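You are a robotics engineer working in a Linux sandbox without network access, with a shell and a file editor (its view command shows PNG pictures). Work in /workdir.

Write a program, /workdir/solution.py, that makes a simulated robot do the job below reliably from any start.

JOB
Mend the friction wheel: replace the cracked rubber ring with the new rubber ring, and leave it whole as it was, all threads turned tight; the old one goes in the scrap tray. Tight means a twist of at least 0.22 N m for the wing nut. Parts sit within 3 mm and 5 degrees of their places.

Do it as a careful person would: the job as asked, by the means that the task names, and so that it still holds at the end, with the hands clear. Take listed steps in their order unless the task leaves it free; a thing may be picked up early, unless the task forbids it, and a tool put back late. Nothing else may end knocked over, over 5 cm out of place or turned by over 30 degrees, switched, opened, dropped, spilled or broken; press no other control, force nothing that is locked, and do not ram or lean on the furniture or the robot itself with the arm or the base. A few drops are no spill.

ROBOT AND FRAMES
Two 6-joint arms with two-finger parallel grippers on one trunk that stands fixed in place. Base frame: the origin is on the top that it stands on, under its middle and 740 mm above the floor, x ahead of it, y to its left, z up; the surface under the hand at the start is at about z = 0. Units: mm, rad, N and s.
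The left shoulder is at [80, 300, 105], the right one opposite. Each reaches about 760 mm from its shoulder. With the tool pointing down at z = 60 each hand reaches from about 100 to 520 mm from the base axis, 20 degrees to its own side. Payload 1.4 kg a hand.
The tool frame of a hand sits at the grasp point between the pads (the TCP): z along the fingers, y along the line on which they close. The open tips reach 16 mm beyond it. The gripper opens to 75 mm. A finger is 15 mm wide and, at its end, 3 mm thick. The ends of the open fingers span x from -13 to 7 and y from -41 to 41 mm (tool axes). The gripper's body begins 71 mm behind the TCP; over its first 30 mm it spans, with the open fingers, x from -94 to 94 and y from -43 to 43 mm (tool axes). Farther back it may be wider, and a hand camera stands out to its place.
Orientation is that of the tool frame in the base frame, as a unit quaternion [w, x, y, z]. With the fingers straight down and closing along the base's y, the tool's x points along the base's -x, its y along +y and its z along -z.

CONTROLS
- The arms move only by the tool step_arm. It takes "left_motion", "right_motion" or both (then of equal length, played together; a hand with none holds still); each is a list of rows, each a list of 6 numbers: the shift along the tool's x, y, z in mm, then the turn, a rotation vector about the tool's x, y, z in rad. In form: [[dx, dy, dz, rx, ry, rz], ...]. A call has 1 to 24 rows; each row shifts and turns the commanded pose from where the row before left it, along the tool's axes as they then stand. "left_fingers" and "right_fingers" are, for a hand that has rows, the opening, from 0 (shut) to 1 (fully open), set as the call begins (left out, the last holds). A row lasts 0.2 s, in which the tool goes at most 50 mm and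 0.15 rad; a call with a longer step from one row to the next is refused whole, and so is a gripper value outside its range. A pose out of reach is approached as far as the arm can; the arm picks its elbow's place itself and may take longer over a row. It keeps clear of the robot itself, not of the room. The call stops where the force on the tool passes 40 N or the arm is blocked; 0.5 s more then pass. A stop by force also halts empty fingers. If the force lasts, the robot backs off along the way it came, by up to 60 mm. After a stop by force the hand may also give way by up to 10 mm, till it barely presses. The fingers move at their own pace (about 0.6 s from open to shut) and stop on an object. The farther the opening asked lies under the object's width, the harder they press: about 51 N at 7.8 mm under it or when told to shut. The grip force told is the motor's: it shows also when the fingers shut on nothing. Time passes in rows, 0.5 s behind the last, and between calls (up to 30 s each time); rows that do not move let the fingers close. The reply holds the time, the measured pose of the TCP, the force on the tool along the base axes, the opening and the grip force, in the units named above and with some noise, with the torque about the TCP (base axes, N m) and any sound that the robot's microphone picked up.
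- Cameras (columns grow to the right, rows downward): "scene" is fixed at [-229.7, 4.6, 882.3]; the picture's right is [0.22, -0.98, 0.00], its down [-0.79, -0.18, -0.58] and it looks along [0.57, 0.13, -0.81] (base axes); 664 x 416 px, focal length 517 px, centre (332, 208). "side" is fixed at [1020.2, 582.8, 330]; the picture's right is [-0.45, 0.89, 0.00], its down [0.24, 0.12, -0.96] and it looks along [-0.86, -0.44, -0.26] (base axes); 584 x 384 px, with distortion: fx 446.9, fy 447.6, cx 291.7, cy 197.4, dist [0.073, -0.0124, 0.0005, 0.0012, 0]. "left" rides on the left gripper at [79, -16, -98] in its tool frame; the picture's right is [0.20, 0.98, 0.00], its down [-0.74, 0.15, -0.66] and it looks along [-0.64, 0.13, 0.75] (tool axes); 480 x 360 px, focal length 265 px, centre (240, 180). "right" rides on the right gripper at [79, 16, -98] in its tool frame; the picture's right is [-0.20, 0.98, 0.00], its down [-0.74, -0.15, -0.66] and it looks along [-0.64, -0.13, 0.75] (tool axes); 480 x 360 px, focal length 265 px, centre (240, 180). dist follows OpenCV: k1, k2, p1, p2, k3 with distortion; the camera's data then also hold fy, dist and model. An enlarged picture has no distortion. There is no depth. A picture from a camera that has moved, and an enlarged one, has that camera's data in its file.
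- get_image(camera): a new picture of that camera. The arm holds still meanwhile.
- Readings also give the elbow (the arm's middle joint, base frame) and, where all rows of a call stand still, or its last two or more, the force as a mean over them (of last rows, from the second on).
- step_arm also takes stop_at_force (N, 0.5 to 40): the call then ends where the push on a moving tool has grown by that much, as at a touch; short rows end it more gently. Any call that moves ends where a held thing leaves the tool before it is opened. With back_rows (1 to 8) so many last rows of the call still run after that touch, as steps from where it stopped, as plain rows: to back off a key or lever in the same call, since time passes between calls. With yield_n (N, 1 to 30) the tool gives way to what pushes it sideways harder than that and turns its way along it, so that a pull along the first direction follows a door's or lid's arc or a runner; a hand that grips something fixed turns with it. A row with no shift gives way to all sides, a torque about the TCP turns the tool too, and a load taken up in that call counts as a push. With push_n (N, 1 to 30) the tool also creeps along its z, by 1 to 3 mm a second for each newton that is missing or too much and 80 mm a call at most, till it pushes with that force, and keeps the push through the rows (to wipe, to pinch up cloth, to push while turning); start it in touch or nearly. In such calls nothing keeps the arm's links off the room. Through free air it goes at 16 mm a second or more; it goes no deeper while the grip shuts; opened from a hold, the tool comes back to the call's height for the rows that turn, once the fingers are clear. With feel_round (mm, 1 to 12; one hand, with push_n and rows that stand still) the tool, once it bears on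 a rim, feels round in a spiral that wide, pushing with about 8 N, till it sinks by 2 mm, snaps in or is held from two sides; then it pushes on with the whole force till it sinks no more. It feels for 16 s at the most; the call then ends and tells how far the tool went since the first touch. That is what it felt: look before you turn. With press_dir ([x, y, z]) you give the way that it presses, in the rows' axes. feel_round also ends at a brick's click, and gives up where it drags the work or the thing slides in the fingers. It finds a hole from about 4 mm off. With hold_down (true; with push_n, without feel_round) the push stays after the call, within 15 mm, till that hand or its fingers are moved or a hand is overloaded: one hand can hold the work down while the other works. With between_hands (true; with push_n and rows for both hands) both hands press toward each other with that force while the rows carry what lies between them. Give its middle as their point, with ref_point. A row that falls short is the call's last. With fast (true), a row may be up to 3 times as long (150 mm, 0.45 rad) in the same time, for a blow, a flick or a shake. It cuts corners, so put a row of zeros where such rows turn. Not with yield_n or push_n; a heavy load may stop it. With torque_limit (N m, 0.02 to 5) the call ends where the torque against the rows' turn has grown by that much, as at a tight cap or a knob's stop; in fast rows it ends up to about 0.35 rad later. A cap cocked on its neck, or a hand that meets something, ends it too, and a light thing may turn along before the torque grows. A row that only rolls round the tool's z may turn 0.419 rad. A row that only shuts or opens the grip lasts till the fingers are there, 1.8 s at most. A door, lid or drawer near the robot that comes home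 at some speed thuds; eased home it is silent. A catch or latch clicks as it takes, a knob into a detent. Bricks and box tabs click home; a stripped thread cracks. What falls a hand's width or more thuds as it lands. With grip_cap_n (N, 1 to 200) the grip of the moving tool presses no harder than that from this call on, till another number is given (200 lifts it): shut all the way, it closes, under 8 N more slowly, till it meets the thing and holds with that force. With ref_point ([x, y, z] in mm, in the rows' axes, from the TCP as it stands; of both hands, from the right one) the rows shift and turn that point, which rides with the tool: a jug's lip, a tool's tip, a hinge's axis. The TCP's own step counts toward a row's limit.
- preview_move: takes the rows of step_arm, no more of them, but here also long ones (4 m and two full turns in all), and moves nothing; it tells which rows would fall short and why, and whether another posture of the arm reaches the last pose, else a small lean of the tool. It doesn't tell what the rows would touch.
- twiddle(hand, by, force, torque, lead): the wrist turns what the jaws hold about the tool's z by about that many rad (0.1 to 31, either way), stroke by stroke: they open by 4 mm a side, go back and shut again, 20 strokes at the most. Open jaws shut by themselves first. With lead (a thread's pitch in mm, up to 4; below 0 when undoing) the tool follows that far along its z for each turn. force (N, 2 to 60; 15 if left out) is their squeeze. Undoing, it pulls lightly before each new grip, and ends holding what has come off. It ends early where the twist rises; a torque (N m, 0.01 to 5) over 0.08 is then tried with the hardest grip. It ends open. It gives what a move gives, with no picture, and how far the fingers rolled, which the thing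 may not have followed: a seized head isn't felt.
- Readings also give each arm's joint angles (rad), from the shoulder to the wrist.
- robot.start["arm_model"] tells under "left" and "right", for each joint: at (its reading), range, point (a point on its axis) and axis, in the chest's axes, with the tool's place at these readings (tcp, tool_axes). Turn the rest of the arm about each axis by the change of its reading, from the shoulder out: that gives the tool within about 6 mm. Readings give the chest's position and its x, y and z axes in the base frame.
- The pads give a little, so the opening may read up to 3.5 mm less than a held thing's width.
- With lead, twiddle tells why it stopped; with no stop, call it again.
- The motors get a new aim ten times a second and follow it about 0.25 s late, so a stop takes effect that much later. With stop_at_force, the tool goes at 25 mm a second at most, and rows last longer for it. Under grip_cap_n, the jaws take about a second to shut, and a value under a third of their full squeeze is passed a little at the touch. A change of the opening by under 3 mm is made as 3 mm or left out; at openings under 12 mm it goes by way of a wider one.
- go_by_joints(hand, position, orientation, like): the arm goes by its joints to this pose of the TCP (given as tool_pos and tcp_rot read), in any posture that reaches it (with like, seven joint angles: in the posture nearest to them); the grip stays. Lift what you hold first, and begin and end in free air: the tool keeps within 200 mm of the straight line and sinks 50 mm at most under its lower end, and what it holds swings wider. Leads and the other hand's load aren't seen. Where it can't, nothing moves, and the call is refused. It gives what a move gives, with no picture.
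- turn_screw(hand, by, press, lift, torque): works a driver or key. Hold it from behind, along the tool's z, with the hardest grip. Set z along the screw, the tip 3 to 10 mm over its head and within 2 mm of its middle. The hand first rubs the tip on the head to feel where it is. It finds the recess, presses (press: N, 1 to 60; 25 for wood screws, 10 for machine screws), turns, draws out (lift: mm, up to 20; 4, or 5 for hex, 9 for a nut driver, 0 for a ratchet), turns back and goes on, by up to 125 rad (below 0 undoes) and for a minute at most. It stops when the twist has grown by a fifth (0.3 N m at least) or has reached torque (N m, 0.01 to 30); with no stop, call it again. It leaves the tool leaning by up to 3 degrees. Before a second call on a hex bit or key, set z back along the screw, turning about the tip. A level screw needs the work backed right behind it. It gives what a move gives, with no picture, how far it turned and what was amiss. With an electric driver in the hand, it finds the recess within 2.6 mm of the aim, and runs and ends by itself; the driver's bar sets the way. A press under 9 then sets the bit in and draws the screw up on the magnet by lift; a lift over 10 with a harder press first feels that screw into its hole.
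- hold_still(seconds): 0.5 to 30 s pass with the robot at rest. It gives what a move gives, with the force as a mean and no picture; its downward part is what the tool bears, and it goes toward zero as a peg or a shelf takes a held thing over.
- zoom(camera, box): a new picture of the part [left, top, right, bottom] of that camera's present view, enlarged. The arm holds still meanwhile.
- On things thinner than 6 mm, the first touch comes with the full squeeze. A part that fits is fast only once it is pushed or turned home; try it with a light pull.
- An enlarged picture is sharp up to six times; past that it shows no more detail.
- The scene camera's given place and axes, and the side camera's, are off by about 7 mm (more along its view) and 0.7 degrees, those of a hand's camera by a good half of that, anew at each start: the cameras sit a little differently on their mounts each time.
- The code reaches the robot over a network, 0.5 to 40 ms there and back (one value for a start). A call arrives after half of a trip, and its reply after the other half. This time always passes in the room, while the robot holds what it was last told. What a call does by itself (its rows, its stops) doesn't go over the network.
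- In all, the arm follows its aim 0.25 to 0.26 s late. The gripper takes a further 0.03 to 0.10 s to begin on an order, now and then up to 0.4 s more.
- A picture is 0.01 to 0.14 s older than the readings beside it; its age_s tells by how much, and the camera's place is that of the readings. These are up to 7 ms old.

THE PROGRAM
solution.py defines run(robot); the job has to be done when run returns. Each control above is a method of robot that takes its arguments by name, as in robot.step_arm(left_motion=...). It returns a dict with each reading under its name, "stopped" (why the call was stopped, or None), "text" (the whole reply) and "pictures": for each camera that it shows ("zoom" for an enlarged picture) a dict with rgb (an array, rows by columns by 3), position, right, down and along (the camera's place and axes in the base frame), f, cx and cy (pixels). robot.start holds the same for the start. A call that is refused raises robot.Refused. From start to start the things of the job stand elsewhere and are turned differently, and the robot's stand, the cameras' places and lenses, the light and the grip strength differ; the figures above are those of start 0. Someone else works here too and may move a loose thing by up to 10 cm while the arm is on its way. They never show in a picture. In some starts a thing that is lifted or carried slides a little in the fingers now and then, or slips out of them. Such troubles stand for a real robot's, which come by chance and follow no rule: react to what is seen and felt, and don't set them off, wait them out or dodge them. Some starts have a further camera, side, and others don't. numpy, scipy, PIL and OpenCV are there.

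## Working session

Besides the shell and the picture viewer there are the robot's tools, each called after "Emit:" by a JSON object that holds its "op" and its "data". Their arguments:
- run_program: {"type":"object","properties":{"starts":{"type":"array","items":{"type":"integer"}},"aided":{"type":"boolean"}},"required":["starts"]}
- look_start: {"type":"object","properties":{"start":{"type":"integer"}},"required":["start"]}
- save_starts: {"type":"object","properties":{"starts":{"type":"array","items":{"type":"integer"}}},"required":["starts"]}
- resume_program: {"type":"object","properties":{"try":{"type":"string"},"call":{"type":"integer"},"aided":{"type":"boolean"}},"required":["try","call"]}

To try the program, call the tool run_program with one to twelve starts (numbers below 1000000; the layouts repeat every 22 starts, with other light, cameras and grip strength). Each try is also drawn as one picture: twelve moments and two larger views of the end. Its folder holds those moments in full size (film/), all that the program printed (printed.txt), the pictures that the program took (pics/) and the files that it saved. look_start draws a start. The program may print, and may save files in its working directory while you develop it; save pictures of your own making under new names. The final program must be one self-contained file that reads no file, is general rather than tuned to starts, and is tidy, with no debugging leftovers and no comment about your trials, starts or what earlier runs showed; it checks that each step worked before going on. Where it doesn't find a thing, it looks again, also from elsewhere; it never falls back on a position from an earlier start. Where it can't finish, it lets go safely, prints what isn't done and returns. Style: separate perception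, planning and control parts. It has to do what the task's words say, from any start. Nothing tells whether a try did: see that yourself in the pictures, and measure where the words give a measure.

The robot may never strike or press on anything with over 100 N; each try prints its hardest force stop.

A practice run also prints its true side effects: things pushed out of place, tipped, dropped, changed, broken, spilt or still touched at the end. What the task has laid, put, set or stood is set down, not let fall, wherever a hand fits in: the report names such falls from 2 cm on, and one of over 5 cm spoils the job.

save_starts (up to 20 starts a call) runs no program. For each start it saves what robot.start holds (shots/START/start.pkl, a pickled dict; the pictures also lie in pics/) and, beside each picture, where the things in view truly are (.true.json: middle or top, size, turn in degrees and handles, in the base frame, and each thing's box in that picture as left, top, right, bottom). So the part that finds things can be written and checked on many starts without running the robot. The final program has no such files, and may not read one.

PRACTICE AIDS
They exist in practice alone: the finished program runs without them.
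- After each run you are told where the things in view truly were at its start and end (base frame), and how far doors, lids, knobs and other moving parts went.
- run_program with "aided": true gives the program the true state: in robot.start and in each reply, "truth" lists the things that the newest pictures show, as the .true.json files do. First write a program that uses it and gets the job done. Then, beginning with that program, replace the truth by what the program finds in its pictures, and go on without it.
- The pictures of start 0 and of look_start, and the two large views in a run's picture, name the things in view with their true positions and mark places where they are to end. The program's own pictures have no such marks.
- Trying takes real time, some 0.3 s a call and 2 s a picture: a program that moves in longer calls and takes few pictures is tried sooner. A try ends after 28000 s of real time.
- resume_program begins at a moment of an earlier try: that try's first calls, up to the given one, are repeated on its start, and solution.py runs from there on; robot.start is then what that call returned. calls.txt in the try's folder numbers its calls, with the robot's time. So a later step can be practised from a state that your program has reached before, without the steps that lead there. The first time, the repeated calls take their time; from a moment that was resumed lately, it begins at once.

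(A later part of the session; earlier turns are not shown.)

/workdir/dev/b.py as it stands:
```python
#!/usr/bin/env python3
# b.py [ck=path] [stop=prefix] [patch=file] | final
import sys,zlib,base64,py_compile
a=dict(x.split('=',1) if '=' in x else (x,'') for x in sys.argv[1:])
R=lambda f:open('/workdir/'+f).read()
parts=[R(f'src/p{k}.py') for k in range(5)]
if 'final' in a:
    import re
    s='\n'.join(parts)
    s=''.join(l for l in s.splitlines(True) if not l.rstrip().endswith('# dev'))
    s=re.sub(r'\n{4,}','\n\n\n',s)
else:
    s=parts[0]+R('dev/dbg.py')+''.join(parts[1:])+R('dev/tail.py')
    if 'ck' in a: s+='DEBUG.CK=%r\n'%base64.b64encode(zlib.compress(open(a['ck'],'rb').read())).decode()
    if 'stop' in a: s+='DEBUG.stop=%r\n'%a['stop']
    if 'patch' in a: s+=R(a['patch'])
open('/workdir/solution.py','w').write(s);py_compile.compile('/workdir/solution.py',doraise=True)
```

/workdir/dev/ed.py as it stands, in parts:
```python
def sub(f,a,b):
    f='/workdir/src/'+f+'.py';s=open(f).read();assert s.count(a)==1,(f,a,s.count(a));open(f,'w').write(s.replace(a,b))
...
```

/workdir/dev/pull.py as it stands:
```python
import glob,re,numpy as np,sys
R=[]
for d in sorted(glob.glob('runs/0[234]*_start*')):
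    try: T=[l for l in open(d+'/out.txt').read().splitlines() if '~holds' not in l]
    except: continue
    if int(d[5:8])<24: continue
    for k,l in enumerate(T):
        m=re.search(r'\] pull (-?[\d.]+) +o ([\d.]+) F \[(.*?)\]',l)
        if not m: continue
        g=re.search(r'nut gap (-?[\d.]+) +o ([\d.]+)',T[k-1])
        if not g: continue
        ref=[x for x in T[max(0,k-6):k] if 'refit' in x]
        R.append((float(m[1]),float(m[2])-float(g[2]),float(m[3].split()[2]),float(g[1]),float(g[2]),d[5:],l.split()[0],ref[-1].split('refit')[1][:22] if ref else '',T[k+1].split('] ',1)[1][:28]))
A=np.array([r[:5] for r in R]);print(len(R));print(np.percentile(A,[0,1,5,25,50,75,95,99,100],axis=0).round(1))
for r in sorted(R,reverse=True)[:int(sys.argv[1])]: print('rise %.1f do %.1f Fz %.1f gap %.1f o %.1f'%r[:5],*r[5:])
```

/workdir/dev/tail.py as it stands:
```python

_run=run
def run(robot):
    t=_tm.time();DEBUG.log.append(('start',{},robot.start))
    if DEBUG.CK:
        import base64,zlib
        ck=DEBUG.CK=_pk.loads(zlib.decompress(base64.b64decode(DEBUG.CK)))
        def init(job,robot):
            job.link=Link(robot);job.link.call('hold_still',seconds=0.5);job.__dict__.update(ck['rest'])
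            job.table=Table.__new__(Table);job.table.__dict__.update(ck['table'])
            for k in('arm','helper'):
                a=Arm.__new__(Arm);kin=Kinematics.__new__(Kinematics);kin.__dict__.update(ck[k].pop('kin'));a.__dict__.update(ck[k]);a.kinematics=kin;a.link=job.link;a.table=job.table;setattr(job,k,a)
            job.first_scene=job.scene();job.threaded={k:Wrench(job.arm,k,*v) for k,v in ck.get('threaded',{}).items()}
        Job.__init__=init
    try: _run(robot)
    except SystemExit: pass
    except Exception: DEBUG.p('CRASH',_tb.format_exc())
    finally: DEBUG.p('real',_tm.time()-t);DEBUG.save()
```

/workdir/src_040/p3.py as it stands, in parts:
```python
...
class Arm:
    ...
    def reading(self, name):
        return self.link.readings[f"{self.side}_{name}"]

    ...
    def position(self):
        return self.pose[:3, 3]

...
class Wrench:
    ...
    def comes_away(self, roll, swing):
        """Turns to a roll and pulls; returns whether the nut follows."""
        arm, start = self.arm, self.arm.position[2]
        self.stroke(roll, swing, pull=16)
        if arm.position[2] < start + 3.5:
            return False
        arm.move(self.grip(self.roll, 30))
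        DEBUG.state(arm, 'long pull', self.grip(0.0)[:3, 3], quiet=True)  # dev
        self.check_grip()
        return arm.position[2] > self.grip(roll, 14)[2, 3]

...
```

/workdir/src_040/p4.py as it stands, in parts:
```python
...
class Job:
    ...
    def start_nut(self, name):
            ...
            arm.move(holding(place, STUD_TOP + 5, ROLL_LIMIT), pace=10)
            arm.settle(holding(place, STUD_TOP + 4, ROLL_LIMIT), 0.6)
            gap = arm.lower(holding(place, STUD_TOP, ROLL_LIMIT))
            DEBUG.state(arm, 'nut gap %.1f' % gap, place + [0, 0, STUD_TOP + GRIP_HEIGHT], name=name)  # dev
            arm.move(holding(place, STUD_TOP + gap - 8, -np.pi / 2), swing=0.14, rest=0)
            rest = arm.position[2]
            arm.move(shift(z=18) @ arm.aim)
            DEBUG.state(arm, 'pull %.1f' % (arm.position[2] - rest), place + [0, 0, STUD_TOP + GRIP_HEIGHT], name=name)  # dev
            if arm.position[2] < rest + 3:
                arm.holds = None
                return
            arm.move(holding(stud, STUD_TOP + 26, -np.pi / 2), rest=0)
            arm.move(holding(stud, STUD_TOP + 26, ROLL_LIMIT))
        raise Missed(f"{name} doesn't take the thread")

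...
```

```bash
cd /workdir && cat dev/ed.py && python dev/pull.py 34 | tail -40
```

```text
def sub(f,a,b):
    f='/workdir/src/'+f+'.py';s=open(f).read();assert s.count(a)==1,(f,a,s.count(a));open(f,'w').write(s.replace(a,b))
def between(f,a,b,new):
    f='/workdir/src/'+f+'.py';s=open(f).read();assert s.count(a)==1,(a,s.count(a));i=s.index(a);j=s.index(b,i+1);open(f,'w').write(s[:i]+new+s[j:])
 [  0.6  -0.3  -7.7  -4.1  14.7]
 [  0.8  -0.2  -6.6  -3.5  14.9]
 [  1.1   0.   -5.7  -1.9  15.2]
 [  2.9   0.   -3.6  -1.   15.4]
 [  9.    0.2  -0.5  -0.5  15.5]
 [ 15.3   0.2   0.    1.7  15.5]]
rise 15.3 do 0.0 Fz -0.6 gap -1.8 o 15.0 038_start116 [527  [ 1.2  0.3 -2.5 -0.   refit [-0.1 -0.   0.2 -0.  -
rise 13.1 do 0.0 Fz -1.1 gap -2.4 o 15.1 032_start82 [477  [ 2.2  0.7 -3.7  0.   refit [-0.1 -0.   0.   0.  -
rise 9.4 do 0.0 Fz 0.0 gap -1.8 o 15.0 035_start94 [447  [ 1.5  0.1 -1.9  0.   refit [-0.2 -0.1  0.2  0.  -
rise 9.1 do 0.0 Fz -1.7 gap -4.0 o 14.9 035_start83 [483  [ 1.1  0.4 -2.3 -0.   refit [-0.2 -0.1  0.2 -0.  -
rise 8.9 do 0.0 Fz -1.0 gap -1.9 o 15.2 040_start137 [450  [ 2.7 -0.3 -1.1  0.   refit [ 0. -0.  0.  0. -2. -
rise 8.3 do 0.0 Fz -0.3 gap -1.2 o 14.8 032_start81 [338  [ 2.1 -0.2 -2.4  0.   refit [-0.1 -0.1  0.2  0.  -
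rise 7.4 do 0.0 Fz -1.4 gap -1.0 o 14.8 032_start81 [356  [-0.1 -0.1  0.2  0.   refit [ 0.2 -0.  -0.1  0.  -
rise 7.3 do 0.0 Fz -0.5 gap -1.1 o 15.0 024_start45 [326  [ 1.8  0.2 -2.3  0.   refit [ 0.1  0.  -0.   0.  -
rise 7.2 do 0.0 Fz -0.3 gap -1.0 o 15.0 024_start45 [343  [ 0.1  0.  -0.   0.   refit [ 0.1  0.  -0.1  0.  -
rise 6.0 do -2.2 Fz -8.4 gap -1.6 o 14.8 040_start137 [336  [ 1.5 -0.  -2.5  0.   TEXT ['stopped in row 1 (lef
rise 5.6 do 0.0 Fz -0.6 gap -1.5 o 14.8 040_start137 [468  [ 0. -0.  0.  0. -2.  refit [-0.1 -0.   0.2  0.  -
rise 4.3 do -2.0 Fz -5.9 gap -3.9 o 14.8 040_start132 [382  [ 0.7  0.  -1.9 -0.   TEXT ['stopped in row 1 (lef
rise 3.8 do -1.8 Fz -6.9 gap -1.9 o 15.0 038_start110 [394  [ 1.  -0.3 -1.   0.   TEXT ['stopped in row 1 (lef
rise 3.6 do -1.9 Fz -6.8 gap -0.7 o 14.7 039_start129 [465  [ 1.1  0.4 -2.2 -0.   TEXT ['stopped in row 6 (lef
rise 3.2 do -1.5 Fz -9.0 gap -4.0 o 14.8 040_start138 [443  [ 2.  -0.2 -1.5  0.   refit [ 0.5  0.  -4.8  0.  -
rise 3.1 do -1.7 Fz -7.1 gap -1.4 o 14.6 040_start136 [339  [ 1.2  0.4 -2.7 -0.   refit [ 0.7  0.  -5.  -0.  -
rise 2.9 do -0.9 Fz -4.7 gap -3.9 o 15.0 037_start106 [472  [ 0.8 -0.9 -2.2  0.     ~regrip  o 30.0 F [ 1.3 -0
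rise 2.9 do -1.7 Fz -6.2 gap -3.9 o 14.6 035_start91 [443  [ 1.4  0.5 -2.  -0.     ~regrip  o 30.0 F [ 2.  -1
rise 2.7 do -1.1 Fz -5.2 gap -0.7 o 14.8 031_start87 [463  [ 1.5  0.5 -2.7  0.     ~regrip  o 29.6 F [2.3 2.2
rise 2.5 do -0.9 Fz -8.2 gap -3.6 o 14.8 032_start85 [345  [ 1.1  0.3 -1.4 -0.     ~regrip  o 29.9 F [0.1 0.1
rise 2.5 do -1.2 Fz -4.3 gap -3.9 o 14.8 032_start81 [505  [ 1.5  0.2 -1.7 -0.     ~regrip  o 29.6 F [ 2.2 -0
rise 2.4 do -0.3 Fz -4.3 gap -2.8 o 14.8 032_start85 [411  [ 0.2 -0.2 -1.2  0.     ~regrip  o 30.4 F [-2.3  0
rise 2.4 do -0.7 Fz -5.2 gap -3.2 o 14.4 031_start87 [329  [ 1.8  0.1 -2.9 -0.     ~regrip  o 29.6 F [-0.9 -0
rise 2.4 do -1.4 Fz -7.3 gap -3.2 o 14.4 035_start78 [330  [ 1.  -0.5 -2.5 -0.     ~regrip  o 30.0 F [0.3 0.7
rise 2.4 do -1.6 Fz -6.7 gap -1.7 o 15.0 038_start97 [332  [ 1.1  0.4 -1.8  0.     ~regrip  o 30.4 F [ 1.1 -0
rise 2.2 do -0.6 Fz -7.3 gap -2.3 o 15.0 039_start129 [337  [ 0.8  0.1 -2.   0.     ~regrip  o 30.4 F [ 1.6 -0
rise 2.2 do -0.7 Fz -6.4 gap -4.3 o 15.0 035_start94 [467  [-0.2 -0.1  0.2  0.     ~regrip  o 30.3 F [ 2.3 -0
rise 2.1 do -0.6 Fz -7.3 gap -2.2 o 14.8 024_start42 [451  [ 1.  -0.9 -1.6 -0.     ~regrip  o 30.2 F [-0.7 -0
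rise 2.1 do -1.3 Fz -3.8 gap -4.7 o 14.7 038_start114 [339  [ 1.5  0.4 -2.1 -0.     ~regrip  o 30.4 F [ 1.2 -1
rise 2.0 do -1.3 Fz -6.2 gap -4.4 o 14.6 032_start80 [392  [ 0.9 -0.1 -1.7  0.     ~regrip  o 30.2 F [-0.1 -0
rise 1.9 do -0.2 Fz -6.1 gap -2.4 o 14.8 032_start82 [497  [-0.1 -0.   0.   0.     ~regrip  o 30.5 F [ 4.1 -0
rise 1.9 do -0.4 Fz -4.4 gap -4.2 o 14.5 040_start132 [439  [ 0.3  0.7 -3.   0.     ~regrip  o 30.1 F [ 0.5 -0
rise 1.7 do -0.6 Fz -6.8 gap -2.7 o 15.0 039_start129 [584  [ 1.3  0.4 -1.9  0.     ~regrip  o 30.4 F [ 0.4 -0
rise 1.6 do 0.0 Fz -5.9 gap -1.4 o 15.2 024_start40 [466  [ 1.3 -0.3 -0.4  0.     ~regrip  o 30.0 F [ 1.  -1
```

```bash
cd /workdir && sed -n 1,304p src/p3*.py
```

```text
# --------------------------------------------------------------------------------------
# Control: one arm with its camera
# --------------------------------------------------------------------------------------

TRAVEL_HEIGHT = 100.0
EMPTY_OPENING = 6.0


class Failed(Exception):
    """A step that could not be done."""


class Missed(Exception):
    """A step that went amiss and is worth another look and try."""


class Slipped(Missed):
    """A part has left the fingers at about this pose."""

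    def __init__(self, name, pose):
        super().__init__(f"the {name} slipped out of the fingers")
        self.name, self.pose = name, pose


class Gone(Slipped):
    """A nut is no longer on its stud."""


class Link:
    """The robot and its latest readings."""

    def __init__(self, robot):
        self.robot, self.readings = robot, robot.start

    def call(self, control, **arguments):
        reply = getattr(self.robot, control)(**arguments)
        DEBUG.log.append((control, arguments, reply))  # dev
        if "left_tool_pos" in reply:
            self.readings = reply
        return reply


class Arm:
    """Poses here are the readings put right by what the hand's camera has seen.

    While the hand carries a thing, holds is its name and load is its pose in the tool's frame.
    The wrist meets its stop before the readings tell; spare_lean is the turn that is kept in hand for that.
    """

    def __init__(self, link, side, kinematics, table):
        self.link, self.side, self.kinematics, self.table = link, side, kinematics, table
        first = link.readings["pictures"][side]
        self.balance = colour_balance(first["rgb"])
        self.lens = {key: first[key] for key in ("f", "cx", "cy", "right", "down", "along", "position")} | {"rgb": None}
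        self.picture_size = np.array(first["rgb"].shape[1::-1])
        self.camera = invert(self.read_pose) @ Picture(first, self.balance).pose
        self.offsets, self.correction, self.spare_lean = np.zeros(6), np.eye(4), 0.05
        self.commanded = self.reached
        self.holds, self.load = None, np.eye(4)

    def reading(self, name):
        return self.link.readings[f"{self.side}_{name}"]

    @property
    def angles(self):
        return np.array(self.reading("joint angles"))[JOINTS]

    @property
    def read_pose(self):
        w, x, y, z = self.reading("tcp_rot")
        return frame(Rotation.from_quat([x, y, z, w]).as_matrix(), self.reading("tool_pos"))

    @property
    def reached(self):
        return self.kinematics.inverse(self.read_pose, self.angles)

    @property
    def pose(self):
        return self.correction @ self.kinematics.forward(self.reached + self.offsets)

    @property
    def aim(self):
        return self.correction @ self.kinematics.forward(self.commanded + self.offsets)

    @property
    def position(self):
        return self.pose[:3, 3]

    @property
    def opening(self):
        return self.reading("opening")

    @property
    def twist(self):
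        """The torque that resists a clockwise turn."""
        return self.reading("wrist_torque")[2]

    @property
    def borne(self):
        """Whether something pushes the tool up."""
        return self.reading("contact_force")[2] > 1.5

    @property  # dev
    def force(self):  # dev
        return np.array(self.reading("contact_force"))  # dev

    def azimuth(self, point):
        return self.kinematics.azimuth(point)

    def look(self, about=None, size=0.0):
        """A picture of the hand's camera, enlarged to so many mm round a point if one is given."""
        pose = self.pose
        if about is None:
            raw = self.link.call("get_image", camera=self.side)["pictures"][self.side]
        else:
            view = Picture(self.lens, self.balance, pose @ self.camera)
            share = np.clip(2 * view.focal * size / apply(invert(view.pose), about)[2] / self.picture_size[1], 1 / 6, 1)
            extent = share * self.picture_size / 2
            middle = np.clip(view.project(about), extent, self.picture_size - extent)
            box = [int(round(value)) for value in (*(middle - extent), *(middle + extent))]
            raw = self.link.call("zoom", camera=self.side, box=box)["pictures"]["zoom"]
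        DEBUG.notes.append((len(DEBUG.log) - 1, pose @ self.camera, pose, self.opening, self.balance))  # dev
        return Picture(raw, self.balance, pose @ self.camera, gripper_hulls(pose, self.opening))

    def solve(self, target, angles=None, margin=0.01):
        """The angles to command for a pose, or None if it is out of reach."""
        kinematics = self.kinematics
        angles = kinematics.inverse(invert(self.correction) @ target, None if angles is None else angles + self.offsets)
        if angles is None or not kinematics.allows(angles - self.offsets, margin):
            return None
        angles = angles - self.offsets
        strained = kinematics.inverse(kinematics.leaning(kinematics.forward(angles), -self.spare_lean), angles)
        return angles if kinematics.allows(strained, 0.0) else None

    def solve_leaning(self, target, angles):
        """As solve, but the tool may lean outwards as little as the reach asks."""
        for lean in np.r_[np.arange(0, 0.15, 0.015), np.arange(0.15, 0.8, 0.05)]:
            solved = self.solve(self.kinematics.leaning(target, lean), angles)
            if solved is not None:
                return solved
        raise Missed(f"the {self.side} arm can't reach {target[:3, 3].round()}")

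    def follow(self, poses, opening=None, **options):
        """Plays one row a pose; returns why the robot stopped early, if it did."""
        rows, angles = [], self.commanded
        for pose in poses:
            previous, angles = angles, self.solve_leaning(pose, angles)
            rows += joint_rows(self.kinematics, previous, angles, options.get("fast"))
        if opening is not None:
            options[f"{self.side}_fingers"] = float(np.clip(opening / FULL_OPENING, 0, 1))
        stopped = None
        for first in range(0, len(rows), 24):
            reply = self.link.call("step_arm", **{f"{self.side}_motion": rows[first:first + 24]}, **options)
            stopped = reply["stopped"] or ("out of reach" if "out of reach" in reply["text"] else None)
            if DEBUG.extra() and 'torque grew' not in (stopped or ''): DEBUG.p('TEXT', DEBUG.extra(), self.opening)  # dev
            if stopped:
                break
        self.commanded = self.reached if stopped else angles
        if self.holds and (self.opening < EMPTY_OPENING or "left the tool" in (stopped or "")):
            slip, self.holds = Slipped(self.holds, self.pose @ self.load), None
            DEBUG.p('SLIP', slip.name, DEBUG.desc(slip.pose), DEBUG.nut(self) if 'nut' in slip.name else DEBUG.truth(slip.name))  # dev
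            raise slip
        return stopped

    def line(self, start, target, pace=30.0, swing=0.12):
        pivot = self.load[:3, 3] if self.holds else np.zeros(3)
        return straight_path(self.kinematics, start, target, pivot, pace, swing)

    def move(self, target, pace=30.0, rest=1, swing=0.12, **options):
        return self.follow(self.line(self.aim, target, pace, swing) + [target] * rest, **options)

    def trim(self, gain=0.6):
        """In free air, takes the lag of the soft joints into the next command."""
        self.commanded = self.commanded + gain * (self.reached - self.commanded)

    def settle(self, target, tolerance=0.7, tries=4):
        gain = 0.8
        for _ in range(tries):
            before = self.position
            if np.linalg.norm(before - target[:3, 3]) < tolerance:
                return
            self.trim(gain)
            self.move(target, rest=0)
            gain = 1.5 if np.linalg.norm(self.position - before) < 0.4 else 0.8

    def rise(self, height=TRAVEL_HEIGHT):
        if self.position[2] < height - 5:
            self.move(shift(z=height - self.aim[2, 3]) @ self.aim, pace=15)
            self.trim()

    def travel(self, target, opening=None, roughly=False):
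        """Goes up, across and down to a pose in free air, and tells whether it got there; roughly, it need not."""
        self.rise()
        above = shift(z=max(0, TRAVEL_HEIGHT - target[2, 3])) @ target
        poses = self.table.skirting([self.aim] + self.line(self.aim, above), self.kinematics.shoulder)[1:] + [above]
        if DEBUG.bow > 1: DEBUG.p('bow %.0f' % DEBUG.bow, self.aim[:3, 3], above[:3, 3])  # dev
        if target[2, 3] < TRAVEL_HEIGHT:
            poses += self.line(above, target, 20) + [target]
        stopped = self.follow(poses, None if self.holds else opening)
        if stopped and not roughly:
            raise Missed(f"the arm was held up: {stopped}")
        self.trim()
        return not stopped

    def lower(self, target, beyond=20.0):
        """Goes down on a pose until something bears the tool; returns how far above the pose that was."""
        heights, aim = [self.position[2]], target
        for height in np.arange(self.aim[2, 3] - target[2, 3], -beyond, -3.5)[1:]:
            aim = shift(*at_height(target[:3, 3] - self.position, 0) / 2) @ aim
            self.move(shift(z=height) @ aim, rest=0)
            heights.append(self.position[2])
            span = 3 if self.borne else 5
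            if len(heights) > span and heights[-span] - heights[-1] < 1.5:
                break
        return heights[-1] - target[2, 3]

    def grasp(self, name, part, width, slack=3.5):
        """Shuts the fingers on a thing of about this width that lies at this pose."""
        opening = self.opening
        self.follow([self.aim] * 3, opening=0)
        if abs(self.opening - width) > slack:
            self.release(opening)
            raise Missed(f"the fingers didn't meet the {name}")
        self.holds, self.load = name, invert(self.pose) @ part

    def lift(self):
        """Raises the thing in the hand gently from where it lies, then up and level."""
        self.move(shift(z=30) @ self.aim, pace=7, rest=0)
        held = self.aim @ self.load
        height = max(held[2, 3], TRAVEL_HEIGHT - GRIP_HEIGHT)
        self.move(self.holding_at(flat(at_height(held[:3, 3], height), yaw_of(held))), pace=15)
        self.trim()

    def holding_at(self, pose):
        """The tool pose that puts the load at this pose."""
        return pose @ invert(self.load)

    def refit_load(self, fit, picture):
        seen = fit(picture, self.pose @ self.load)
        DEBUG.p('refit', None if seen is None else to_step(invert(self.pose @ self.load) @ seen) * [1, 1, 1, 57, 57, 57])  # dev
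        if seen is not None:
            self.load = invert(self.pose) @ seen

    def release(self, opening):
        self.holds = None
        self.follow([self.aim] * 2, opening)
        self.commanded = self.reached

    def retreat(self):
        """Draws the hand back, high above its own side of the table."""
        self.travel(tool_down(self.kinematics.shoulder + [200, 0, 130], 0.0))
        self.travel(tool_down(self.kinematics.shoulder + [200, 0, 260], 0.0, 0.6))

    def calibrate_camera(self):
        """Finds where the camera sits on the hand from its view of the fingers, over a ground that sets them off."""
        shoulder, mounts = self.kinematics.shoulder, []
        azimuths = self.kinematics.inwards * np.array([0.0, 0.45, 0.9])
        for radius, azimuth in [(205, angle) for angle in azimuths] + [(290, angle) for angle in azimuths[::-1]]:
            self.travel(tool_down(shoulder + radius * direction(azimuth) + [0, 0, 120], azimuth), FULL_OPENING)
            picture = self.look(self.position, 47)
            picture.hulls = []
            fit = fit_fingers(picture, self.pose, self.opening)
            DEBUG.p('camera', fit.support, fit.seen, (invert(fit.pose) @ picture.pose)[:3, 3])  # dev
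            if fit.holds(0.6, 58):
                mounts.append(Choice(-fit.support.sum(), invert(fit.pose) @ picture.pose))
                if fit.support.min() >= 3:
                    break
        if not mounts:
            raise Failed(f"the {self.side} camera shows its fingers too poorly")
        self.camera = cheapest(mounts)

    def calibrate_joints(self, sightings, wheel):
        """Finds the joints' offsets that make all sightings show one level wheel; returns its pose."""
        camera, forward = self.camera, self.kinematics.forward

        def unpack(x):
            place = flat(at_height(wheel[:3, 3], 0) + x[6:9] * [10, 10, 2], yaw_of(wheel) + x[9] * 0.1)
            return x[:6] * 0.05, place, frame(turn(x[10:] * 0.007), np.zeros(3)) @ camera

        def misfit(x):
            offsets, place, mount = unpack(x)
            errors = [to_step(invert(forward(angles + offsets)) @ place @ invert(mount @ seen))
                      for angles, seen in sightings]
            return np.r_[(np.array(errors) / [0.5, 0.5, 0.5, 0.004, 0.004, 0.004]).ravel(), x]

        result = least_squares(misfit, np.zeros(13), loss="soft_l1", f_scale=2.0)
        self.offsets, place, self.camera = unpack(result.x)
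        drift = np.mean([forward(angles) - forward(angles + self.offsets) for angles, _ in sightings], 0)
        self.correction = shift(*drift[:2, 3], -place[2, 3])
        self.spare_lean = max(0.0, 0.55 * self.offsets[PITCH_JOINTS].sum())
        DEBUG.p('offsets', np.degrees(self.offsets), place[:3, 3], np.degrees(yaw_of(place)), 'rms', result.fun[:-13].reshape(-1, 6).std(0))  # dev
        return self.correction @ place


# --------------------------------------------------------------------------------------
# Control: turning a wing nut on its stud
# --------------------------------------------------------------------------------------

NUT_WIDTH = 14.7
ROLL_LIMIT = np.radians(110)
TIGHT_TWIST = 0.52
```

```bash
cd /workdir && cat dev/pull.py; grep -h -B2 -A1 "long pull" runs/038_start116/out.txt | cut -c1-200 | head -40
```

```text
import glob,re,numpy as np,sys
R=[]
for d in sorted(glob.glob('runs/0[234]*_start*')):
    try: T=[l for l in open(d+'/out.txt').read().splitlines() if '~holds' not in l]
    except: continue
    if int(d[5:8])<24: continue
    for k,l in enumerate(T):
        m=re.search(r'\] pull (-?[\d.]+) +o ([\d.]+) F \[(.*?)\]',l)
        if not m: continue
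        g=re.search(r'nut gap (-?[\d.]+) +o ([\d.]+)',T[k-1])
        if not g: continue
        ref=[x for x in T[max(0,k-6):k] if 'refit' in x]
        R.append((float(m[1]),float(m[2])-float(g[2]),float(m[3].split()[2]),float(g[1]),float(g[2]),d[5:],l.split()[0],ref[-1].split('refit')[1][:22] if ref else '',T[k+1].split('] ',1)[1][:28]))
A=np.array([r[:5] for r in R]);print(len(R));print(np.percentile(A,[0,1,5,25,50,75,95,99,100],axis=0).round(1))
for r in sorted(R,reverse=True)[:int(sys.argv[1])]: print('rise %.1f do %.1f Fz %.1f gap %.1f o %.1f'%r[:5],*r[5:])
[85 115s]   ~regrip  o 29.6 F [-1.   0.6 -0.7] T 0.05 p [ 0.4  4.1 -0.1] h -90 None
[86 118s]   ~stroke 48.7  o 14.2 F [ 0.7  0.1 -7.3] T -0.04 p [-1.  -3.4  3.5] h 90 None
[87 119s]   ~long pull  o 2.0 F [ -1.2  -0.9 -10. ] T -0.01 p [-1.1 -3.5 11.4] h 90 None
[87 119s] MISSED the fingers lost nut 1
--
[117 216s]   ~regrip  o 29.5 F [0.8 0.9 1. ] T 0.0 p [ 0.5  0.5 -2.2] h -90 None
[118 220s]   ~stroke 55.6  o 14.6 F [-0.1 -0.3 -0.7] T -0.02 p [-2.1 -1.2 11. ] h 90 None
[119 221s]   ~long pull  o 14.6 F [ 0.3  0.3 -0.7] T 0.02 p [-0.3 -0.7 24.7] h 90 None
[119 221s] off at 56.3  o 14.6 F [ 0.3  0.3 -0.7] T 0.02 p [426.5 240.9  97.1] h 90 None
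--
[170 346s]   ~regrip  o 30.3 F [-0.9  0.1  0.5] T 0.0 p [ 1.7 -0.5  1.1] h -90 None
[171 350s]   ~stroke 55.5  o 14.4 F [-0.2 -0.2 -0.8] T -0.01 p [-0.   0.6 10.5] h 89 None
[172 350s]   ~long pull  o 14.4 F [ 0.6  0.2 -0.5] T 0.01 p [ 0.4  1.3 24.4] h 89 None
[172 350s] off at 56.2  o 14.4 F [ 0.6  0.2 -0.5] T 0.01 p [407.4 166.5  97.4] h 89 None
--
[219 475s]   ~regrip  o 30.4 F [ 3.3 -0.6  1. ] T 0.05 p [0.7 0.1 0.5] h -90 None
[220 479s]   ~stroke 55.5  o 14.4 F [ 0.7  0.2 -0.8] T -0.02 p [-0.6 -1.9 13. ] h 90 None
[221 480s]   ~long pull  o 14.4 F [-0.3 -0.1 -0.9] T 0.0 p [ 0.3 -1.1 31.1] h 90 None
[221 480s] off at 56.2  o 14.4 F [-0.3 -0.1 -0.9] T 0.0 p [485.2 186.2 105.5] h 90 None
```

```bash
cd /workdir && cat > dev/pull2.py <<'EOF'
import glob,re,numpy as np,sys
F=[];N=[]
for d in sorted(glob.glob('runs/0[34]*_start*')):
    try: T=[l for l in open(d+'/out.txt').read().splitlines() if '~holds' not in l]
    except: continue
    for k,l in enumerate(T):
        if '~long pull' in l:
            m=re.search(r'~stroke ([\d.]+) +o ([\d.]+) F \[(.*?)\].*? p \[(.*?)\]',T[k-1])
            if not m: continue
            r=(float(m[1]),float(m[2]),float(m[3].split()[2]),float(m[4].split()[2]))
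            (F if 'off at' in T[k+1] else N).append(r+(d[5:],l.split()[0],T[k+1].split('] ',1)[1][:30]))
A=np.array([r[:4] for r in F]);print(len(F));print(np.percentile(A,[0,1,5,25,50,75,95,99,100],axis=0).round(1))
for r in sorted(F,key=lambda r:r[2])[:6]: print('free',r)
for r in N: print('not',r)
EOF
python dev/pull2.py
```

```text
247
[[55.5 13.8 -2.5  6.6]
 [55.5 14.  -2.3  7. ]
 [55.5 14.3 -1.8  7.8]
 [55.5 14.4 -1.   9. ]
 [55.6 14.4 -0.6  9.9]
 [56.1 14.5 -0.3 10.9]
 [56.1 14.6  0.3 13.6]
 [56.1 14.6  1.  15.7]
 [56.1 14.7  1.2 16.2]]
free (55.6, 14.5, -2.5, 9.6, '035_start89', '[167', 'off at 56.2  o 14.5 F [ 0.1  0')
free (56.0, 14.4, -2.3, 7.9, '031_start65', '[122', 'off at 56.6  o 14.4 F [-0.1 -0')
free (55.6, 14.4, -2.3, 9.1, '038_start98', '[66', 'off at 56.2  o 14.4 F [-0.2  0')
free (55.6, 14.4, -2.2, 10.4, '031_start67', '[66', 'off at 56.2  o 14.4 F [-0.6  0')
free (56.1, 14.5, -2.2, 9.4, '037_start99', '[170', 'off at 56.8  o 14.5 F [ 0.4  0')
free (55.6, 14.4, -2.1, 7.8, '032_start76', '[164', 'off at 56.2  o 14.4 F [-1.6  0')
not (49.1, 14.7, -6.1, 3.6, '031_start109', '[98', '  ~regrip  o 30.2 F [0.1 0.2 0')
not (48.6, 13.3, -6.8, 3.7, '031_start64', '[83', '  ~regrip  o 30.2 F [ 1.8 -2.2')
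not (48.5, 13.3, -6.1, 3.6, '031_start64', '[187', '  ~regrip  o 30.2 F [ 2.  -1.3')
not (50.4, 14.6, -6.0, 3.9, '031_start65', '[52', '  ~regrip  o 29.5 F [3.1 1.3 1')
not (50.4, 14.6, -4.7, 4.2, '031_start65', '[155', '  ~regrip  o 29.6 F [1.1 0.2 1')
not (51.0, 14.6, -3.8, 4.6, '031_start65', '[158', '  ~regrip  o 30.1 F [0.9 0.5 0')
not (49.3, 13.7, -5.3, 4.9, '031_start71', '[148', '  ~regrip  o 30.4 F [ 1.4 -0.1')
not (51.8, 13.3, -5.6, 5.0, '031_start71', '[157', '  ~regrip  o 30.4 F [-2.2  0.9')
not (48.5, 13.3, -7.3, 4.1, '031_start87', '[43', '  ~regrip  o 30.0 F [2.4 1.6 0')
not (57.0, 14.4, 0.3, 8.4, '031_start87', '[127', "TEXT ['stopped in row 19 (righ")
not (48.5, 13.5, -9.6, 2.9, '037_start106', '[146', '  ~regrip  o 30.3 F [ 1.4 -0.6')
not (56.5, 15.3, -0.1, 12.1, '038_start110', '[407', 'set down nut 1 gap -2.3  o 15.')
not (48.7, 14.2, -7.3, 3.5, '038_start116', '[87', 'MISSED the fingers lost nut 1')
not (57.0, 14.5, -0.3, 10.0, '040_start132', '[398', 'set down nut 1 gap -2.4  o 14.')
not (57.0, 14.3, -1.4, 11.8, '040_start136', '[376', 'set down nut 1 gap 0.3  o 14.3')
not (56.5, 15.2, -0.8, 10.7, '040_start137', '[349', 'set down nut 1 gap 0.1  o 15.2')
```

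```bash
cd /workdir && cat > /tmp/e.py <<'EOF'
exec(open('/workdir/dev/ed.py').read())
sub('p3','''    def azimuth(self, point):
        return self.kinematics.azimuth(point)

    def look(''','''    def held_back(self, height):
        """After a pull from this height, whether what the fingers grip has stayed; they may ride up on it a little."""
        rise = self.position[2] - height
        return rise < 3.5 or (rise < 7 and self.reading("contact_force")[2] < -3.5)

    def azimuth(self, point):
        return self.kinematics.azimuth(point)

    def look(''')
sub('p3','''        if arm.position[2] < start + 3.5:
            return False''','''        if arm.held_back(start):
            return False''')
sub('p4','''            if arm.position[2] < rest + 3:
''','''            if arm.held_back(rest):
''')
EOF
python /tmp/e.py && python dev/b.py && sed -n 1,449p src/p4*.py
```

```text
# --------------------------------------------------------------------------------------
# The job
# --------------------------------------------------------------------------------------

# Offsets to try in turn when a part comes to rest on a stud instead of going over it.
NEAR_MISSES = [np.zeros(3)] + [radius * way for radius in (1.6, 3.0) for way in spokes(6)[[0, 3, 1, 4, 2, 5]]]
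# The roll, height and lean of the tool over the wheel while the arm is calibrated.
WHEEL_VIEWS = [(0, 105, 0), (0.9, 102, 0), (1.7, 102, 0), (0, 115, 0.3), (-0.9, 102, 0), (-1.7, 102, 0)]
HUB_WIDTH, HUB_OPENING = 26.5, 45.0
NUT_LIKENESS = 0.67


class Job:
    def __init__(self, robot):
        start = robot.start
        chest = frame(np.array(start["chest axes"]).T, start["chest position"])
        models = {side: Kinematics(start["arm_model"][side], chest) for side in ("left", "right")}
        self.link, self.table = Link(robot), Table([model.shoulder for model in models.values()])
        self.arm, self.helper = (Arm(self.link, side, model, self.table) for side, model in models.items())
        self.scene_balance = colour_balance(start["pictures"]["scene"]["rgb"])
        self.first_scene = Picture(start["pictures"]["scene"], self.scene_balance)
        self.studs, self.threaded = {}, {}

    @property
    def wheel(self):
        return self.table.things["wheel"]

    def steps(self):
        return [("find the wheel", self.get_ready),
                ("find the tray", self.survey),
                ("find the new ring", self.fetch_new_ring),
                ("find room for the clamp plate", self.reserve_room),
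                *[(f"take off {nut}", partial(self.take_off_nut, nut)) for nut in NUTS],
                ("take off the clamp plate", self.take_off_plate),
                ("lay the cracked ring in the scrap tray", self.scrap_old_ring),
                ("seat the new ring", self.seat_new_ring),
                ("put the clamp plate back", self.seat_plate),
                *[(f"screw {nut} back on", partial(self.screw_on_nut, nut)) for nut in NUTS],
                *[(f"check that {nut} is tight", partial(self.screw_on_nut, nut)) for nut in NUTS],
                ("check the mended wheel", self.inspect)]

    def attempt(self, step, tries=6):
        for left in reversed(range(tries)):
            try:
                return step()
            except Missed as miss:
                DEBUG.p('MISSED', miss)  # dev
                if isinstance(miss, Slipped):
                    self.table.place(miss.name, miss.pose)
                    self.threaded.pop(miss.name, None)
                if not left:
                    raise Failed(str(miss))

    # Looking

    def look(self, arm):
        """A picture of the table, past what the hand holds."""
        picture = arm.look().past(ring_hulls(arm.pose @ arm.load) if arm.holds in RING_MASKS else [])
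        self.table.note(picture)
        return picture

    def scene(self):
        return Picture(self.link.call("get_image", camera="scene")["pictures"]["scene"], self.scene_balance)

    def viewpoints(self, arm, name):
        """Where to look for a thing: where it last was, where the scene camera spots it, then all round."""
        finder, scenes = FINDERS[name], [self.scene]
        if name in self.table.things:
            yield viewpoint(arm.kinematics, self.table.position(name), finder.height)
        else:
            scenes.insert(0, lambda: self.first_scene)
        for scene in scenes:
            spot = finder.spot(scene())
            if spot.score > 0.06:
                yield viewpoint(arm.kinematics, spot.pose[:3, 3], finder.height)
        yield from lookouts(arm.kinematics)

    def locate(self, arm, name):
        """Finds a thing with a hand's camera."""
        finder = FINDERS[name]
        for view in self.viewpoints(arm, name):
            arm.travel(view, FULL_OPENING, roughly=True)
            picture = self.look(arm)
            spot = finder.spot(picture)
            better = viewpoint(arm.kinematics, spot.pose[:3, 3], finder.height)
            if spot.score > 0.1 and apart(better[:3, 3], view[:3, 3]) > 35:
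                arm.travel(better, roughly=True)
                picture = self.look(arm)
                spot = finder.spot(picture)
            near = spot.pose if spot.score > 0.1 else self.table.things.get(name)
            pose = None if near is None else finder.find(picture, near)
            DEBUG.p('locate', name, '%.2f' % spot.score, DEBUG.desc(pose), DEBUG.truth(name))  # dev
            if pose is not None:
                self.table.place(name, pose)
                return pose
        raise Missed(f"the {name} is nowhere to be seen")

    def lies_at(self, name, place, slack):
        """Looks whether a large thing lies level at a place, within so many mm to the side."""
        off = invert(place) @ self.locate(self.arm, name)
        DEBUG.p('lies at', to_step(off)[:3], np.degrees(tilt_of(off)))  # dev
        return np.abs(off[:2, 3]).max() < slack and abs(off[2, 3]) < max(10, slack / 2) and tilt_of(off) < 0.08

    def look_at_nut(self, name, ground, size=35.0):
        """An enlarged picture of a point of the ground, past what else might be taken for this nut."""
        return self.arm.look(ground + [0, 0, NUT_H], size).past(self.table.hulls(name, ground[2]))

    def locate_nut(self, name):
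        """Finds a loose nut: from close by if it should stand on the free table, else by a search."""
        arm, place = self.arm, self.table.position(name)
        for roll in (0.0, 1.2) if self.table.lies_free(name) else ():
            arm.travel(grip_from_above(flat(place), arm.azimuth(place) + roll, 55), NUT_OPENING)
            nut = find_nut(self.look_at_nut(name, place), place, 20)
            DEBUG.p('locate', name, DEBUG.desc(nut), DEBUG.nut(arm))  # dev
            if nut is not None:
                return nut
        return self.search_nut(name)

    def search_nut(self, name):
        """Looks over the wheel and the table, in widening rounds, for a nut that may lie in any way."""
        arm, last = self.arm, at_height(self.table.position(name), 0)
        rounds = np.concatenate([np.zeros((1, 3)), 110 * spokes(6), 230 * spokes(6)])
        for aim in apply(flat(last, arm.azimuth(last)), rounds):
            view = viewpoint(arm.kinematics, aim)
            if self.table.headroom()[cells(view[:3, 3])] < 0.7 * BERTH:
                continue
            arm.travel(view, FULL_OPENING, roughly=True)
            picture = self.look(arm)
            for ground, within in ((aim, 140), (at_height(self.wheel[:3, 3], NUT_SEAT), PLATE_R)):
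                spot = spot_stray_nut(picture.past(self.table.hulls(name, ground[2])), ground, within)
                if spot.score > 0.3 and self.table.in_the_open(spot.pose[:3, 3]):
                    match = match_nut(self.look_at_nut(name, spot.pose[:3, 3], 45), spot.pose[:3, 3])
                    DEBUG.p('search', name, '%.2f %.2f' % (spot.score, match.score), DEBUG.desc(match.pose), DEBUG.things('wing nut'))  # dev
                    if match.score > NUT_LIKENESS:
                        return match.pose
        raise Failed(f"{name} is nowhere to be seen")

    # Getting ready

    def get_ready(self):
        """Chooses the arm that is nearer to the wheel and calibrates it on views of the wheel."""
        spot = spot_wheel(self.first_scene)
        if spot.score < 0.1:
            self.arm.retreat()
            self.helper.retreat()
            spot = spot_wheel(self.scene())
        arms = sorted((self.arm, self.helper), key=lambda arm: apart(arm.kinematics.shoulder, spot.pose[:3, 3]))
        self.arm, self.helper = arms
        arm, sightings = self.arm, []
        self.helper.retreat()
        arm.calibrate_camera()
        wheel = self.locate(arm, "wheel")
        centre = wheel[:3, 3]
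        for roll, height, lean in WHEEL_VIEWS:
            arm.move(tool_down(centre + [0, 0, height], arm.azimuth(centre) + roll, lean), rest=2, opening=30)
            picture = arm.look(centre + [0, 0, NUT_SEAT], 85)
            seen = find_wheel(picture, spot_wheel(picture).pose)
            DEBUG.p('wheel', DEBUG.desc(seen))  # dev
            if seen is not None:
                seen = facing(seen, yaw_of(wheel) + wrap(yaw_of(seen) - yaw_of(wheel), 2 * np.pi / 3))
                sightings.append((arm.reached, invert(picture.pose) @ seen))
        if len(sightings) < 4:
            raise Missed("the wheel shows too poorly")
        self.table.forget()
        self.table.place("wheel", arm.calibrate_joints(sightings, wheel))
        self.table.place("old ring", self.wheel @ shift(z=DISC_TOP))
        self.table.place("plate", self.wheel @ shift(z=PLATE_SEAT))
        for name, stud in zip(NUTS, STUDS):
            self.table.place(name, self.wheel @ shift(*at_height(stud, NUT_SEAT)))

    def survey(self):
        self.table.note(self.first_scene)
        self.locate(self.arm, "tray")
        for view in lookouts(self.arm.kinematics):
            self.arm.travel(view, FULL_OPENING, roughly=True)
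            self.look(self.arm)

    def fetch_new_ring(self):
        """Finds the new ring; if it lies before the other arm, that one brings it nearer."""
        arm, helper, name = self.arm, self.helper, "new ring"
        if not helper.holds:
            try:
                ring = self.locate(arm, name)
                if apart(ring[:3, 3], helper.position) > 170 and apart(ring[:3, 3], arm.kinematics.shoulder) < 560:
                    return ring
            except Missed:
                self.table.things.pop(name, None)
            arm.retreat()
            helper.calibrate_camera()
            self.pick_ring(helper, name, self.locate(helper, name), flat(self.handover_place(name)))
        place = flat(self.handover_place(name))
        self.put_ring(helper, name, place, 20)
        helper.retreat()
        return self.locate(arm, name)

    def handover_place(self, name):
        return self.free_place(name, np.mean(self.table.shoulders, 0) + [150, 0, 0], self.table.shoulders, 480)

    # Lifting and setting down

    def draw_clear(self, arm):
        """If the thing in the hand lies on the table partly under the wheel's rim, slides it out."""
        held = (arm.pose @ arm.load)[:3, 3]
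        away = at_height(held - self.wheel[:3, 3], 0)
        overlap = RING_R + RADII[arm.holds] + 8 - np.linalg.norm(away)
        if overlap > 0 and held[2] < (DISC_TOP if arm.holds in NUTS else RING_H / 2):
            arm.move(shift(*at_height(away * overlap / np.linalg.norm(away), 6)) @ arm.aim, pace=6)

    def free_place(self, name, near, shoulders, reach):
        place = self.table.parking_place(name, near, shoulders, reach)
        if place is None:
            raise Failed(f"there is no room on the table for the {name}")
        return place

    def reserve_room(self):
        place = self.free_place("plate", self.wheel[:3, 3], [self.arm.kinematics.shoulder], 370)
        self.table.place("plate's place", flat(place))

    def set_down(self, name, pose):
        arm = self.arm
        arm.travel(shift(z=18) @ arm.holding_at(pose))
        gap = arm.lower(arm.holding_at(pose))
        DEBUG.state(arm, 'set down %s gap %.1f' % (name, gap), name=name)  # dev
        if abs(gap) > 10:
            self.table.shun(name, pose[:3, 3])
            raise Missed(f"the {name} didn't come to rest on the table")
        self.table.place(name, shift(z=gap) @ pose)
        arm.release(arm.opening + 16)

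    def park(self, name):
        """Sets the thing in the hand down on a free part of the table."""
        arm = self.arm
        place = self.free_place(name, (arm.pose @ arm.load)[:3, 3], [arm.kinematics.shoulder], 370)
        pose = best_turn(arm, self.table, name, flat(place), arm.load, arm.opening + 16).plan
        if pose is None:
            self.table.shun(name, place)
            raise Missed(f"the arm can't set the {name} down")
        self.set_down(name, pose)

    # Loose nuts

    def stand_nut(self, name):
        """Brings a loose nut to stand on a free part of the table, wherever and however it lies."""
        arm, stud = self.arm, self.studs[name]
        if not arm.holds and apart(self.table.position(name), stud) < 25:
            with suppress(Gone):
                Wrench(arm, name, stud, STUD_TOP - 2).undo()
        for _ in range(6):
            if arm.holds:
                self.put_nut_down(name)
            nut = self.locate_nut(name)
            self.table.place(name, nut)
            if stands_ready(arm, self.table, name):
                return nut
            if tilt_of(nut) > 3 and not can_right(arm, self.table, name):
                self.table.place(name, nut @ spin(np.pi))
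            self.take_stray_nut(name)
        raise Missed(f"{name} doesn't come to stand")

    def take_stray_nut(self, name):
        arm, nut, tried = self.arm, self.table.things[name], []
        ground = at_height(apply(nut, BOSS), ground_under(nut))
        while len(tried) < 4 and (grip := plan_nut_grip(arm, self.table, name, tried)):
            tried.append(grip.tool)
            if not arm.travel(shift(z=56) @ grip.tool, grip.opening, roughly=True):
                continue
            match = match_nut(self.look_at_nut(name, ground), ground)
            error = shift(*at_height(apply(match.pose, BOSS) - ground, 0) * (match.score > NUT_LIKENESS))
            arm.settle(shift(z=52) @ error @ grip.tool, 1.0)
            gap = arm.lower(error @ grip.tool)
            DEBUG.state(arm, 'stray %.2f %s lean %.2f room %.0f gap %.1f' % (match.score, error[:2, 3], tilt_of(grip.tool) - np.pi, self.table.finger_room(apply(grip.tool, finger_points(grip.opening)), name), gap), name=name)  # dev
            if abs(gap) < 10:
                arm.move(shift(z=gap - 5) @ error @ grip.tool)
                arm.grasp(name, shift(z=gap) @ error @ nut, 23, 14.5)
                self.draw_clear(arm)
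                arm.rise()
                DEBUG.state(arm, 'stray up', name=name)  # dev
                return
        raise Missed(f"the fingers don't get at {name}")

    def put_nut_down(self, name):
        """Sets the nut in the hand down upright if the grip allows that, else so that it can be stood up next."""
        arm, lying = self.arm, self.table.things[name]
        righting = righting_grip(lying).tool
        if tilt_of(lying) < 1:
            self.park(name)
        elif np.allclose((righting @ arm.load)[:3, :3], lying[:3, :3], atol=0.15) and can_right(arm, self.table, name):
            self.set_down(name, grounded(righted(righting) @ arm.load))
        else:
            self.set_down(name, plan_righting_place(arm, self.table, name))

    # Taking the wheel apart

    def take_off_nut(self, name):
        arm = self.arm
        if name not in self.studs:
            self.studs[name] = self.sight_stud(NUTS.index(name))
            self.threaded[name] = Wrench(arm, name, self.studs[name], NUT_SEAT)
        if name in self.threaded:
            self.threaded[name].undo()
            DEBUG.state(arm, 'off at %.1f' % self.threaded[name].height, name=name)  # dev
            del self.threaded[name]
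            arm.rise()
            arm.refit_load(fit_held_nut, arm.look(apply(arm.pose, [0, 0, 12]), 20))
        self.stand_nut(name)

    def sight_stud(self, index):
        """The place of a stud as it is seen from the posture that works its nut."""
        arm, stud = self.arm, apply(self.wheel, STUDS[index])
        arm.travel(grip_from_above(flat(stud), arm.azimuth(stud), TRAVEL_HEIGHT), NUT_OPENING)
        picture = arm.look(apply(self.wheel, [0, 0, NUT_SEAT]), 85)
        fit = fit_outlines(picture, self.wheel, wheel_outlines(range(index, 3)), [8, 4, 2], [3, 3, 3, 0.01, 0.01, 0.01])
        DEBUG.p('stud', fit.support, fit.seen, apply(fit.pose, STUDS[index]) - stud)  # dev
        return apply(fit.pose, STUDS[index]) if fit.holds() else stud

    def pick_plate(self, plate):
        arm = self.arm
        grip = grip_from_above(plate, arm.azimuth(plate[:3, 3]), PLATE_H + GRIP_HEIGHT)
        arm.travel(grip @ shift(z=-25), HUB_OPENING)
        plate = fit_plate(arm.look(), plate)
        DEBUG.p('close', DEBUG.desc(plate), DEBUG.truth('plate'))  # dev
        if plate is None:
            raise Missed("the plate isn't where it was")
        grip = grip_from_above(plate, heading_of(grip), PLATE_H + GRIP_HEIGHT)
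        arm.move(grip, pace=10)
        arm.settle(grip, 1.0)
        arm.grasp("plate", plate, HUB_WIDTH)
        arm.lift()
        DEBUG.state(arm, 'plate up', name='plate')  # dev

    def take_off_plate(self):
        arm = self.arm
        self.table.things.pop("plate's place", None)
        if not arm.holds:
            plate = self.locate(arm, "plate")
            if self.table.lies_free("plate"):
                return
            self.pick_plate(plate)
        arm.refit_load(fit_plate, arm.look())
        self.park("plate")
        self.locate(arm, "plate")
        if not self.table.lies_free("plate"):
            raise Missed("the plate doesn't lie free on the table")

    # The rings

    def pick_ring(self, arm, name, ring, target):
        """Takes a ring by its wall, in a grasp that suits the target."""
        plan = plan_ring_move(arm, self.table, name, ring, target)
        if plan is None:
            raise Failed(f"the {arm.side} arm can't take the {name} to its place")
        held, ring = plan
        DEBUG.p('plan', name, DEBUG.plan, 'roll %.0f' % np.degrees(wrap(yaw_of(ring) - arm.azimuth(ring[:3, 3]))))  # dev
        for height in (35, 75):
            arm.travel(ring @ shift(z=height) @ invert(held), RING_OPENING)
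            seen = fit_ring(arm.look(), ring, RING_MASKS[name])
            DEBUG.p('close', DEBUG.desc(seen), DEBUG.truth(name))  # dev
            if seen is not None:
                break
        else:
            raise Missed(f"the {name} isn't where it was")
        ring = facing(seen, yaw_of(ring))
        grip = ring @ invert(held)
        arm.move(grip, pace=10)
        arm.settle(grip, 1.2)
        arm.grasp(name, ring, RING_H)
        self.draw_clear(arm)
        arm.lift()
        DEBUG.state(arm, 'ring up', name=name)  # dev

    def put_ring(self, arm, name, place, slack=10):
        """Sets the ring in the hand down; it may meet its place so many mm too high or too low."""
        put = best_turn(arm, self.table, name, place, arm.load, RING_OPENING).plan
        if put is None:
            raise Failed(f"the {arm.side} arm can't bring the {name} to its place")
        arm.travel(shift(z=40) @ arm.holding_at(put))
        arm.refit_load(partial(fit_ring, mask=RING_MASKS[name]), arm.look())
        arm.settle(shift(z=34) @ arm.holding_at(put), 1.0)
        gap = arm.lower(arm.holding_at(put), slack + 10)
        DEBUG.state(arm, 'put %s gap %.1f' % (name, gap), name=name)  # dev
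        if abs(gap) > slack:
            raise Missed(f"the {name} didn't go down into its place")
        self.table.place(name, shift(z=gap) @ put)
        arm.release(RING_H + 12)
        arm.rise()

    def tray_floor(self):
        return self.locate(self.arm, "tray") @ shift(z=TRAY_FLOOR)

    def scrap_old_ring(self):
        arm, name = self.arm, "old ring"
        if not arm.holds:
            floor = self.tray_floor()
            if self.lies_at(name, floor, 28):
                return
            self.pick_ring(arm, name, self.table.things[name], floor)
        self.put_ring(arm, name, self.tray_floor(), 14)
        if not self.lies_at(name, self.tray_floor(), 28):
            raise Missed("the cracked ring doesn't lie in the tray")

    def seat_new_ring(self):
        arm, name, seat = self.arm, "new ring", self.wheel @ shift(z=DISC_TOP)
        if not arm.holds:
            self.pick_ring(arm, name, self.fetch_new_ring(), seat)
        self.put_ring(arm, name, seat)
        if not self.lies_at(name, seat, 3.5):
            raise Missed("the new ring doesn't sit true")

    # Putting the wheel together

    def put_plate(self):
        """Lowers the plate in the hand over the studs."""
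        arm = self.arm
        for offset in NEAR_MISSES:
            seats = [shift(*offset) @ self.wheel @ shift(z=PLATE_SEAT) @ spin(angle) for angle in STUD_ANGLES]
            seat = min(seats, key=lambda seat: abs(wrap(heading_of(arm.holding_at(seat)) - arm.azimuth(seat[:3, 3]))))
            (arm.move if offset.any() else arm.travel)(shift(z=24) @ arm.holding_at(seat))
            arm.refit_load(fit_plate, arm.look())
            arm.settle(shift(z=18) @ arm.holding_at(seat))
            gap = arm.lower(arm.holding_at(seat))
            DEBUG.state(arm, 'plate gap %.1f' % gap, name='plate')  # dev
            if abs(gap) < 4:
                self.table.place("plate", seat)
                arm.release(HUB_OPENING)
                return
        raise Missed("the plate doesn't go over the studs")

    def seat_plate(self):
        if not self.arm.holds:
            self.pick_plate(self.locate(self.arm, "plate"))
        self.put_plate()
        if not self.lies_at("plate", self.wheel @ shift(z=PLATE_SEAT), 6):
            raise Missed("the plate doesn't sit true")

    def pick_nut(self, name):
        arm, nut = self.arm, self.stand_nut(name)
        arm.move(shift(z=24) @ pickup_grip(arm, nut))
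        arm.trim()
        nut = find_nut(arm.look(apply(nut, [0, 0, NUT_H]), 25), nut[:3, 3], 8)
        DEBUG.p('close', DEBUG.desc(nut), DEBUG.nut(arm))  # dev
        if nut is None:
            raise Missed(f"{name} isn't where it was")
        nut = facing(nut, heading_of(arm.aim) + wrap(yaw_of(nut) - heading_of(arm.aim), np.pi))
        grip = grip_from_above(nut, yaw_of(nut), GRIP_HEIGHT - 1)
        arm.move(grip, pace=8)
        arm.settle(grip)
        arm.grasp(name, nut, NUT_WIDTH)
```

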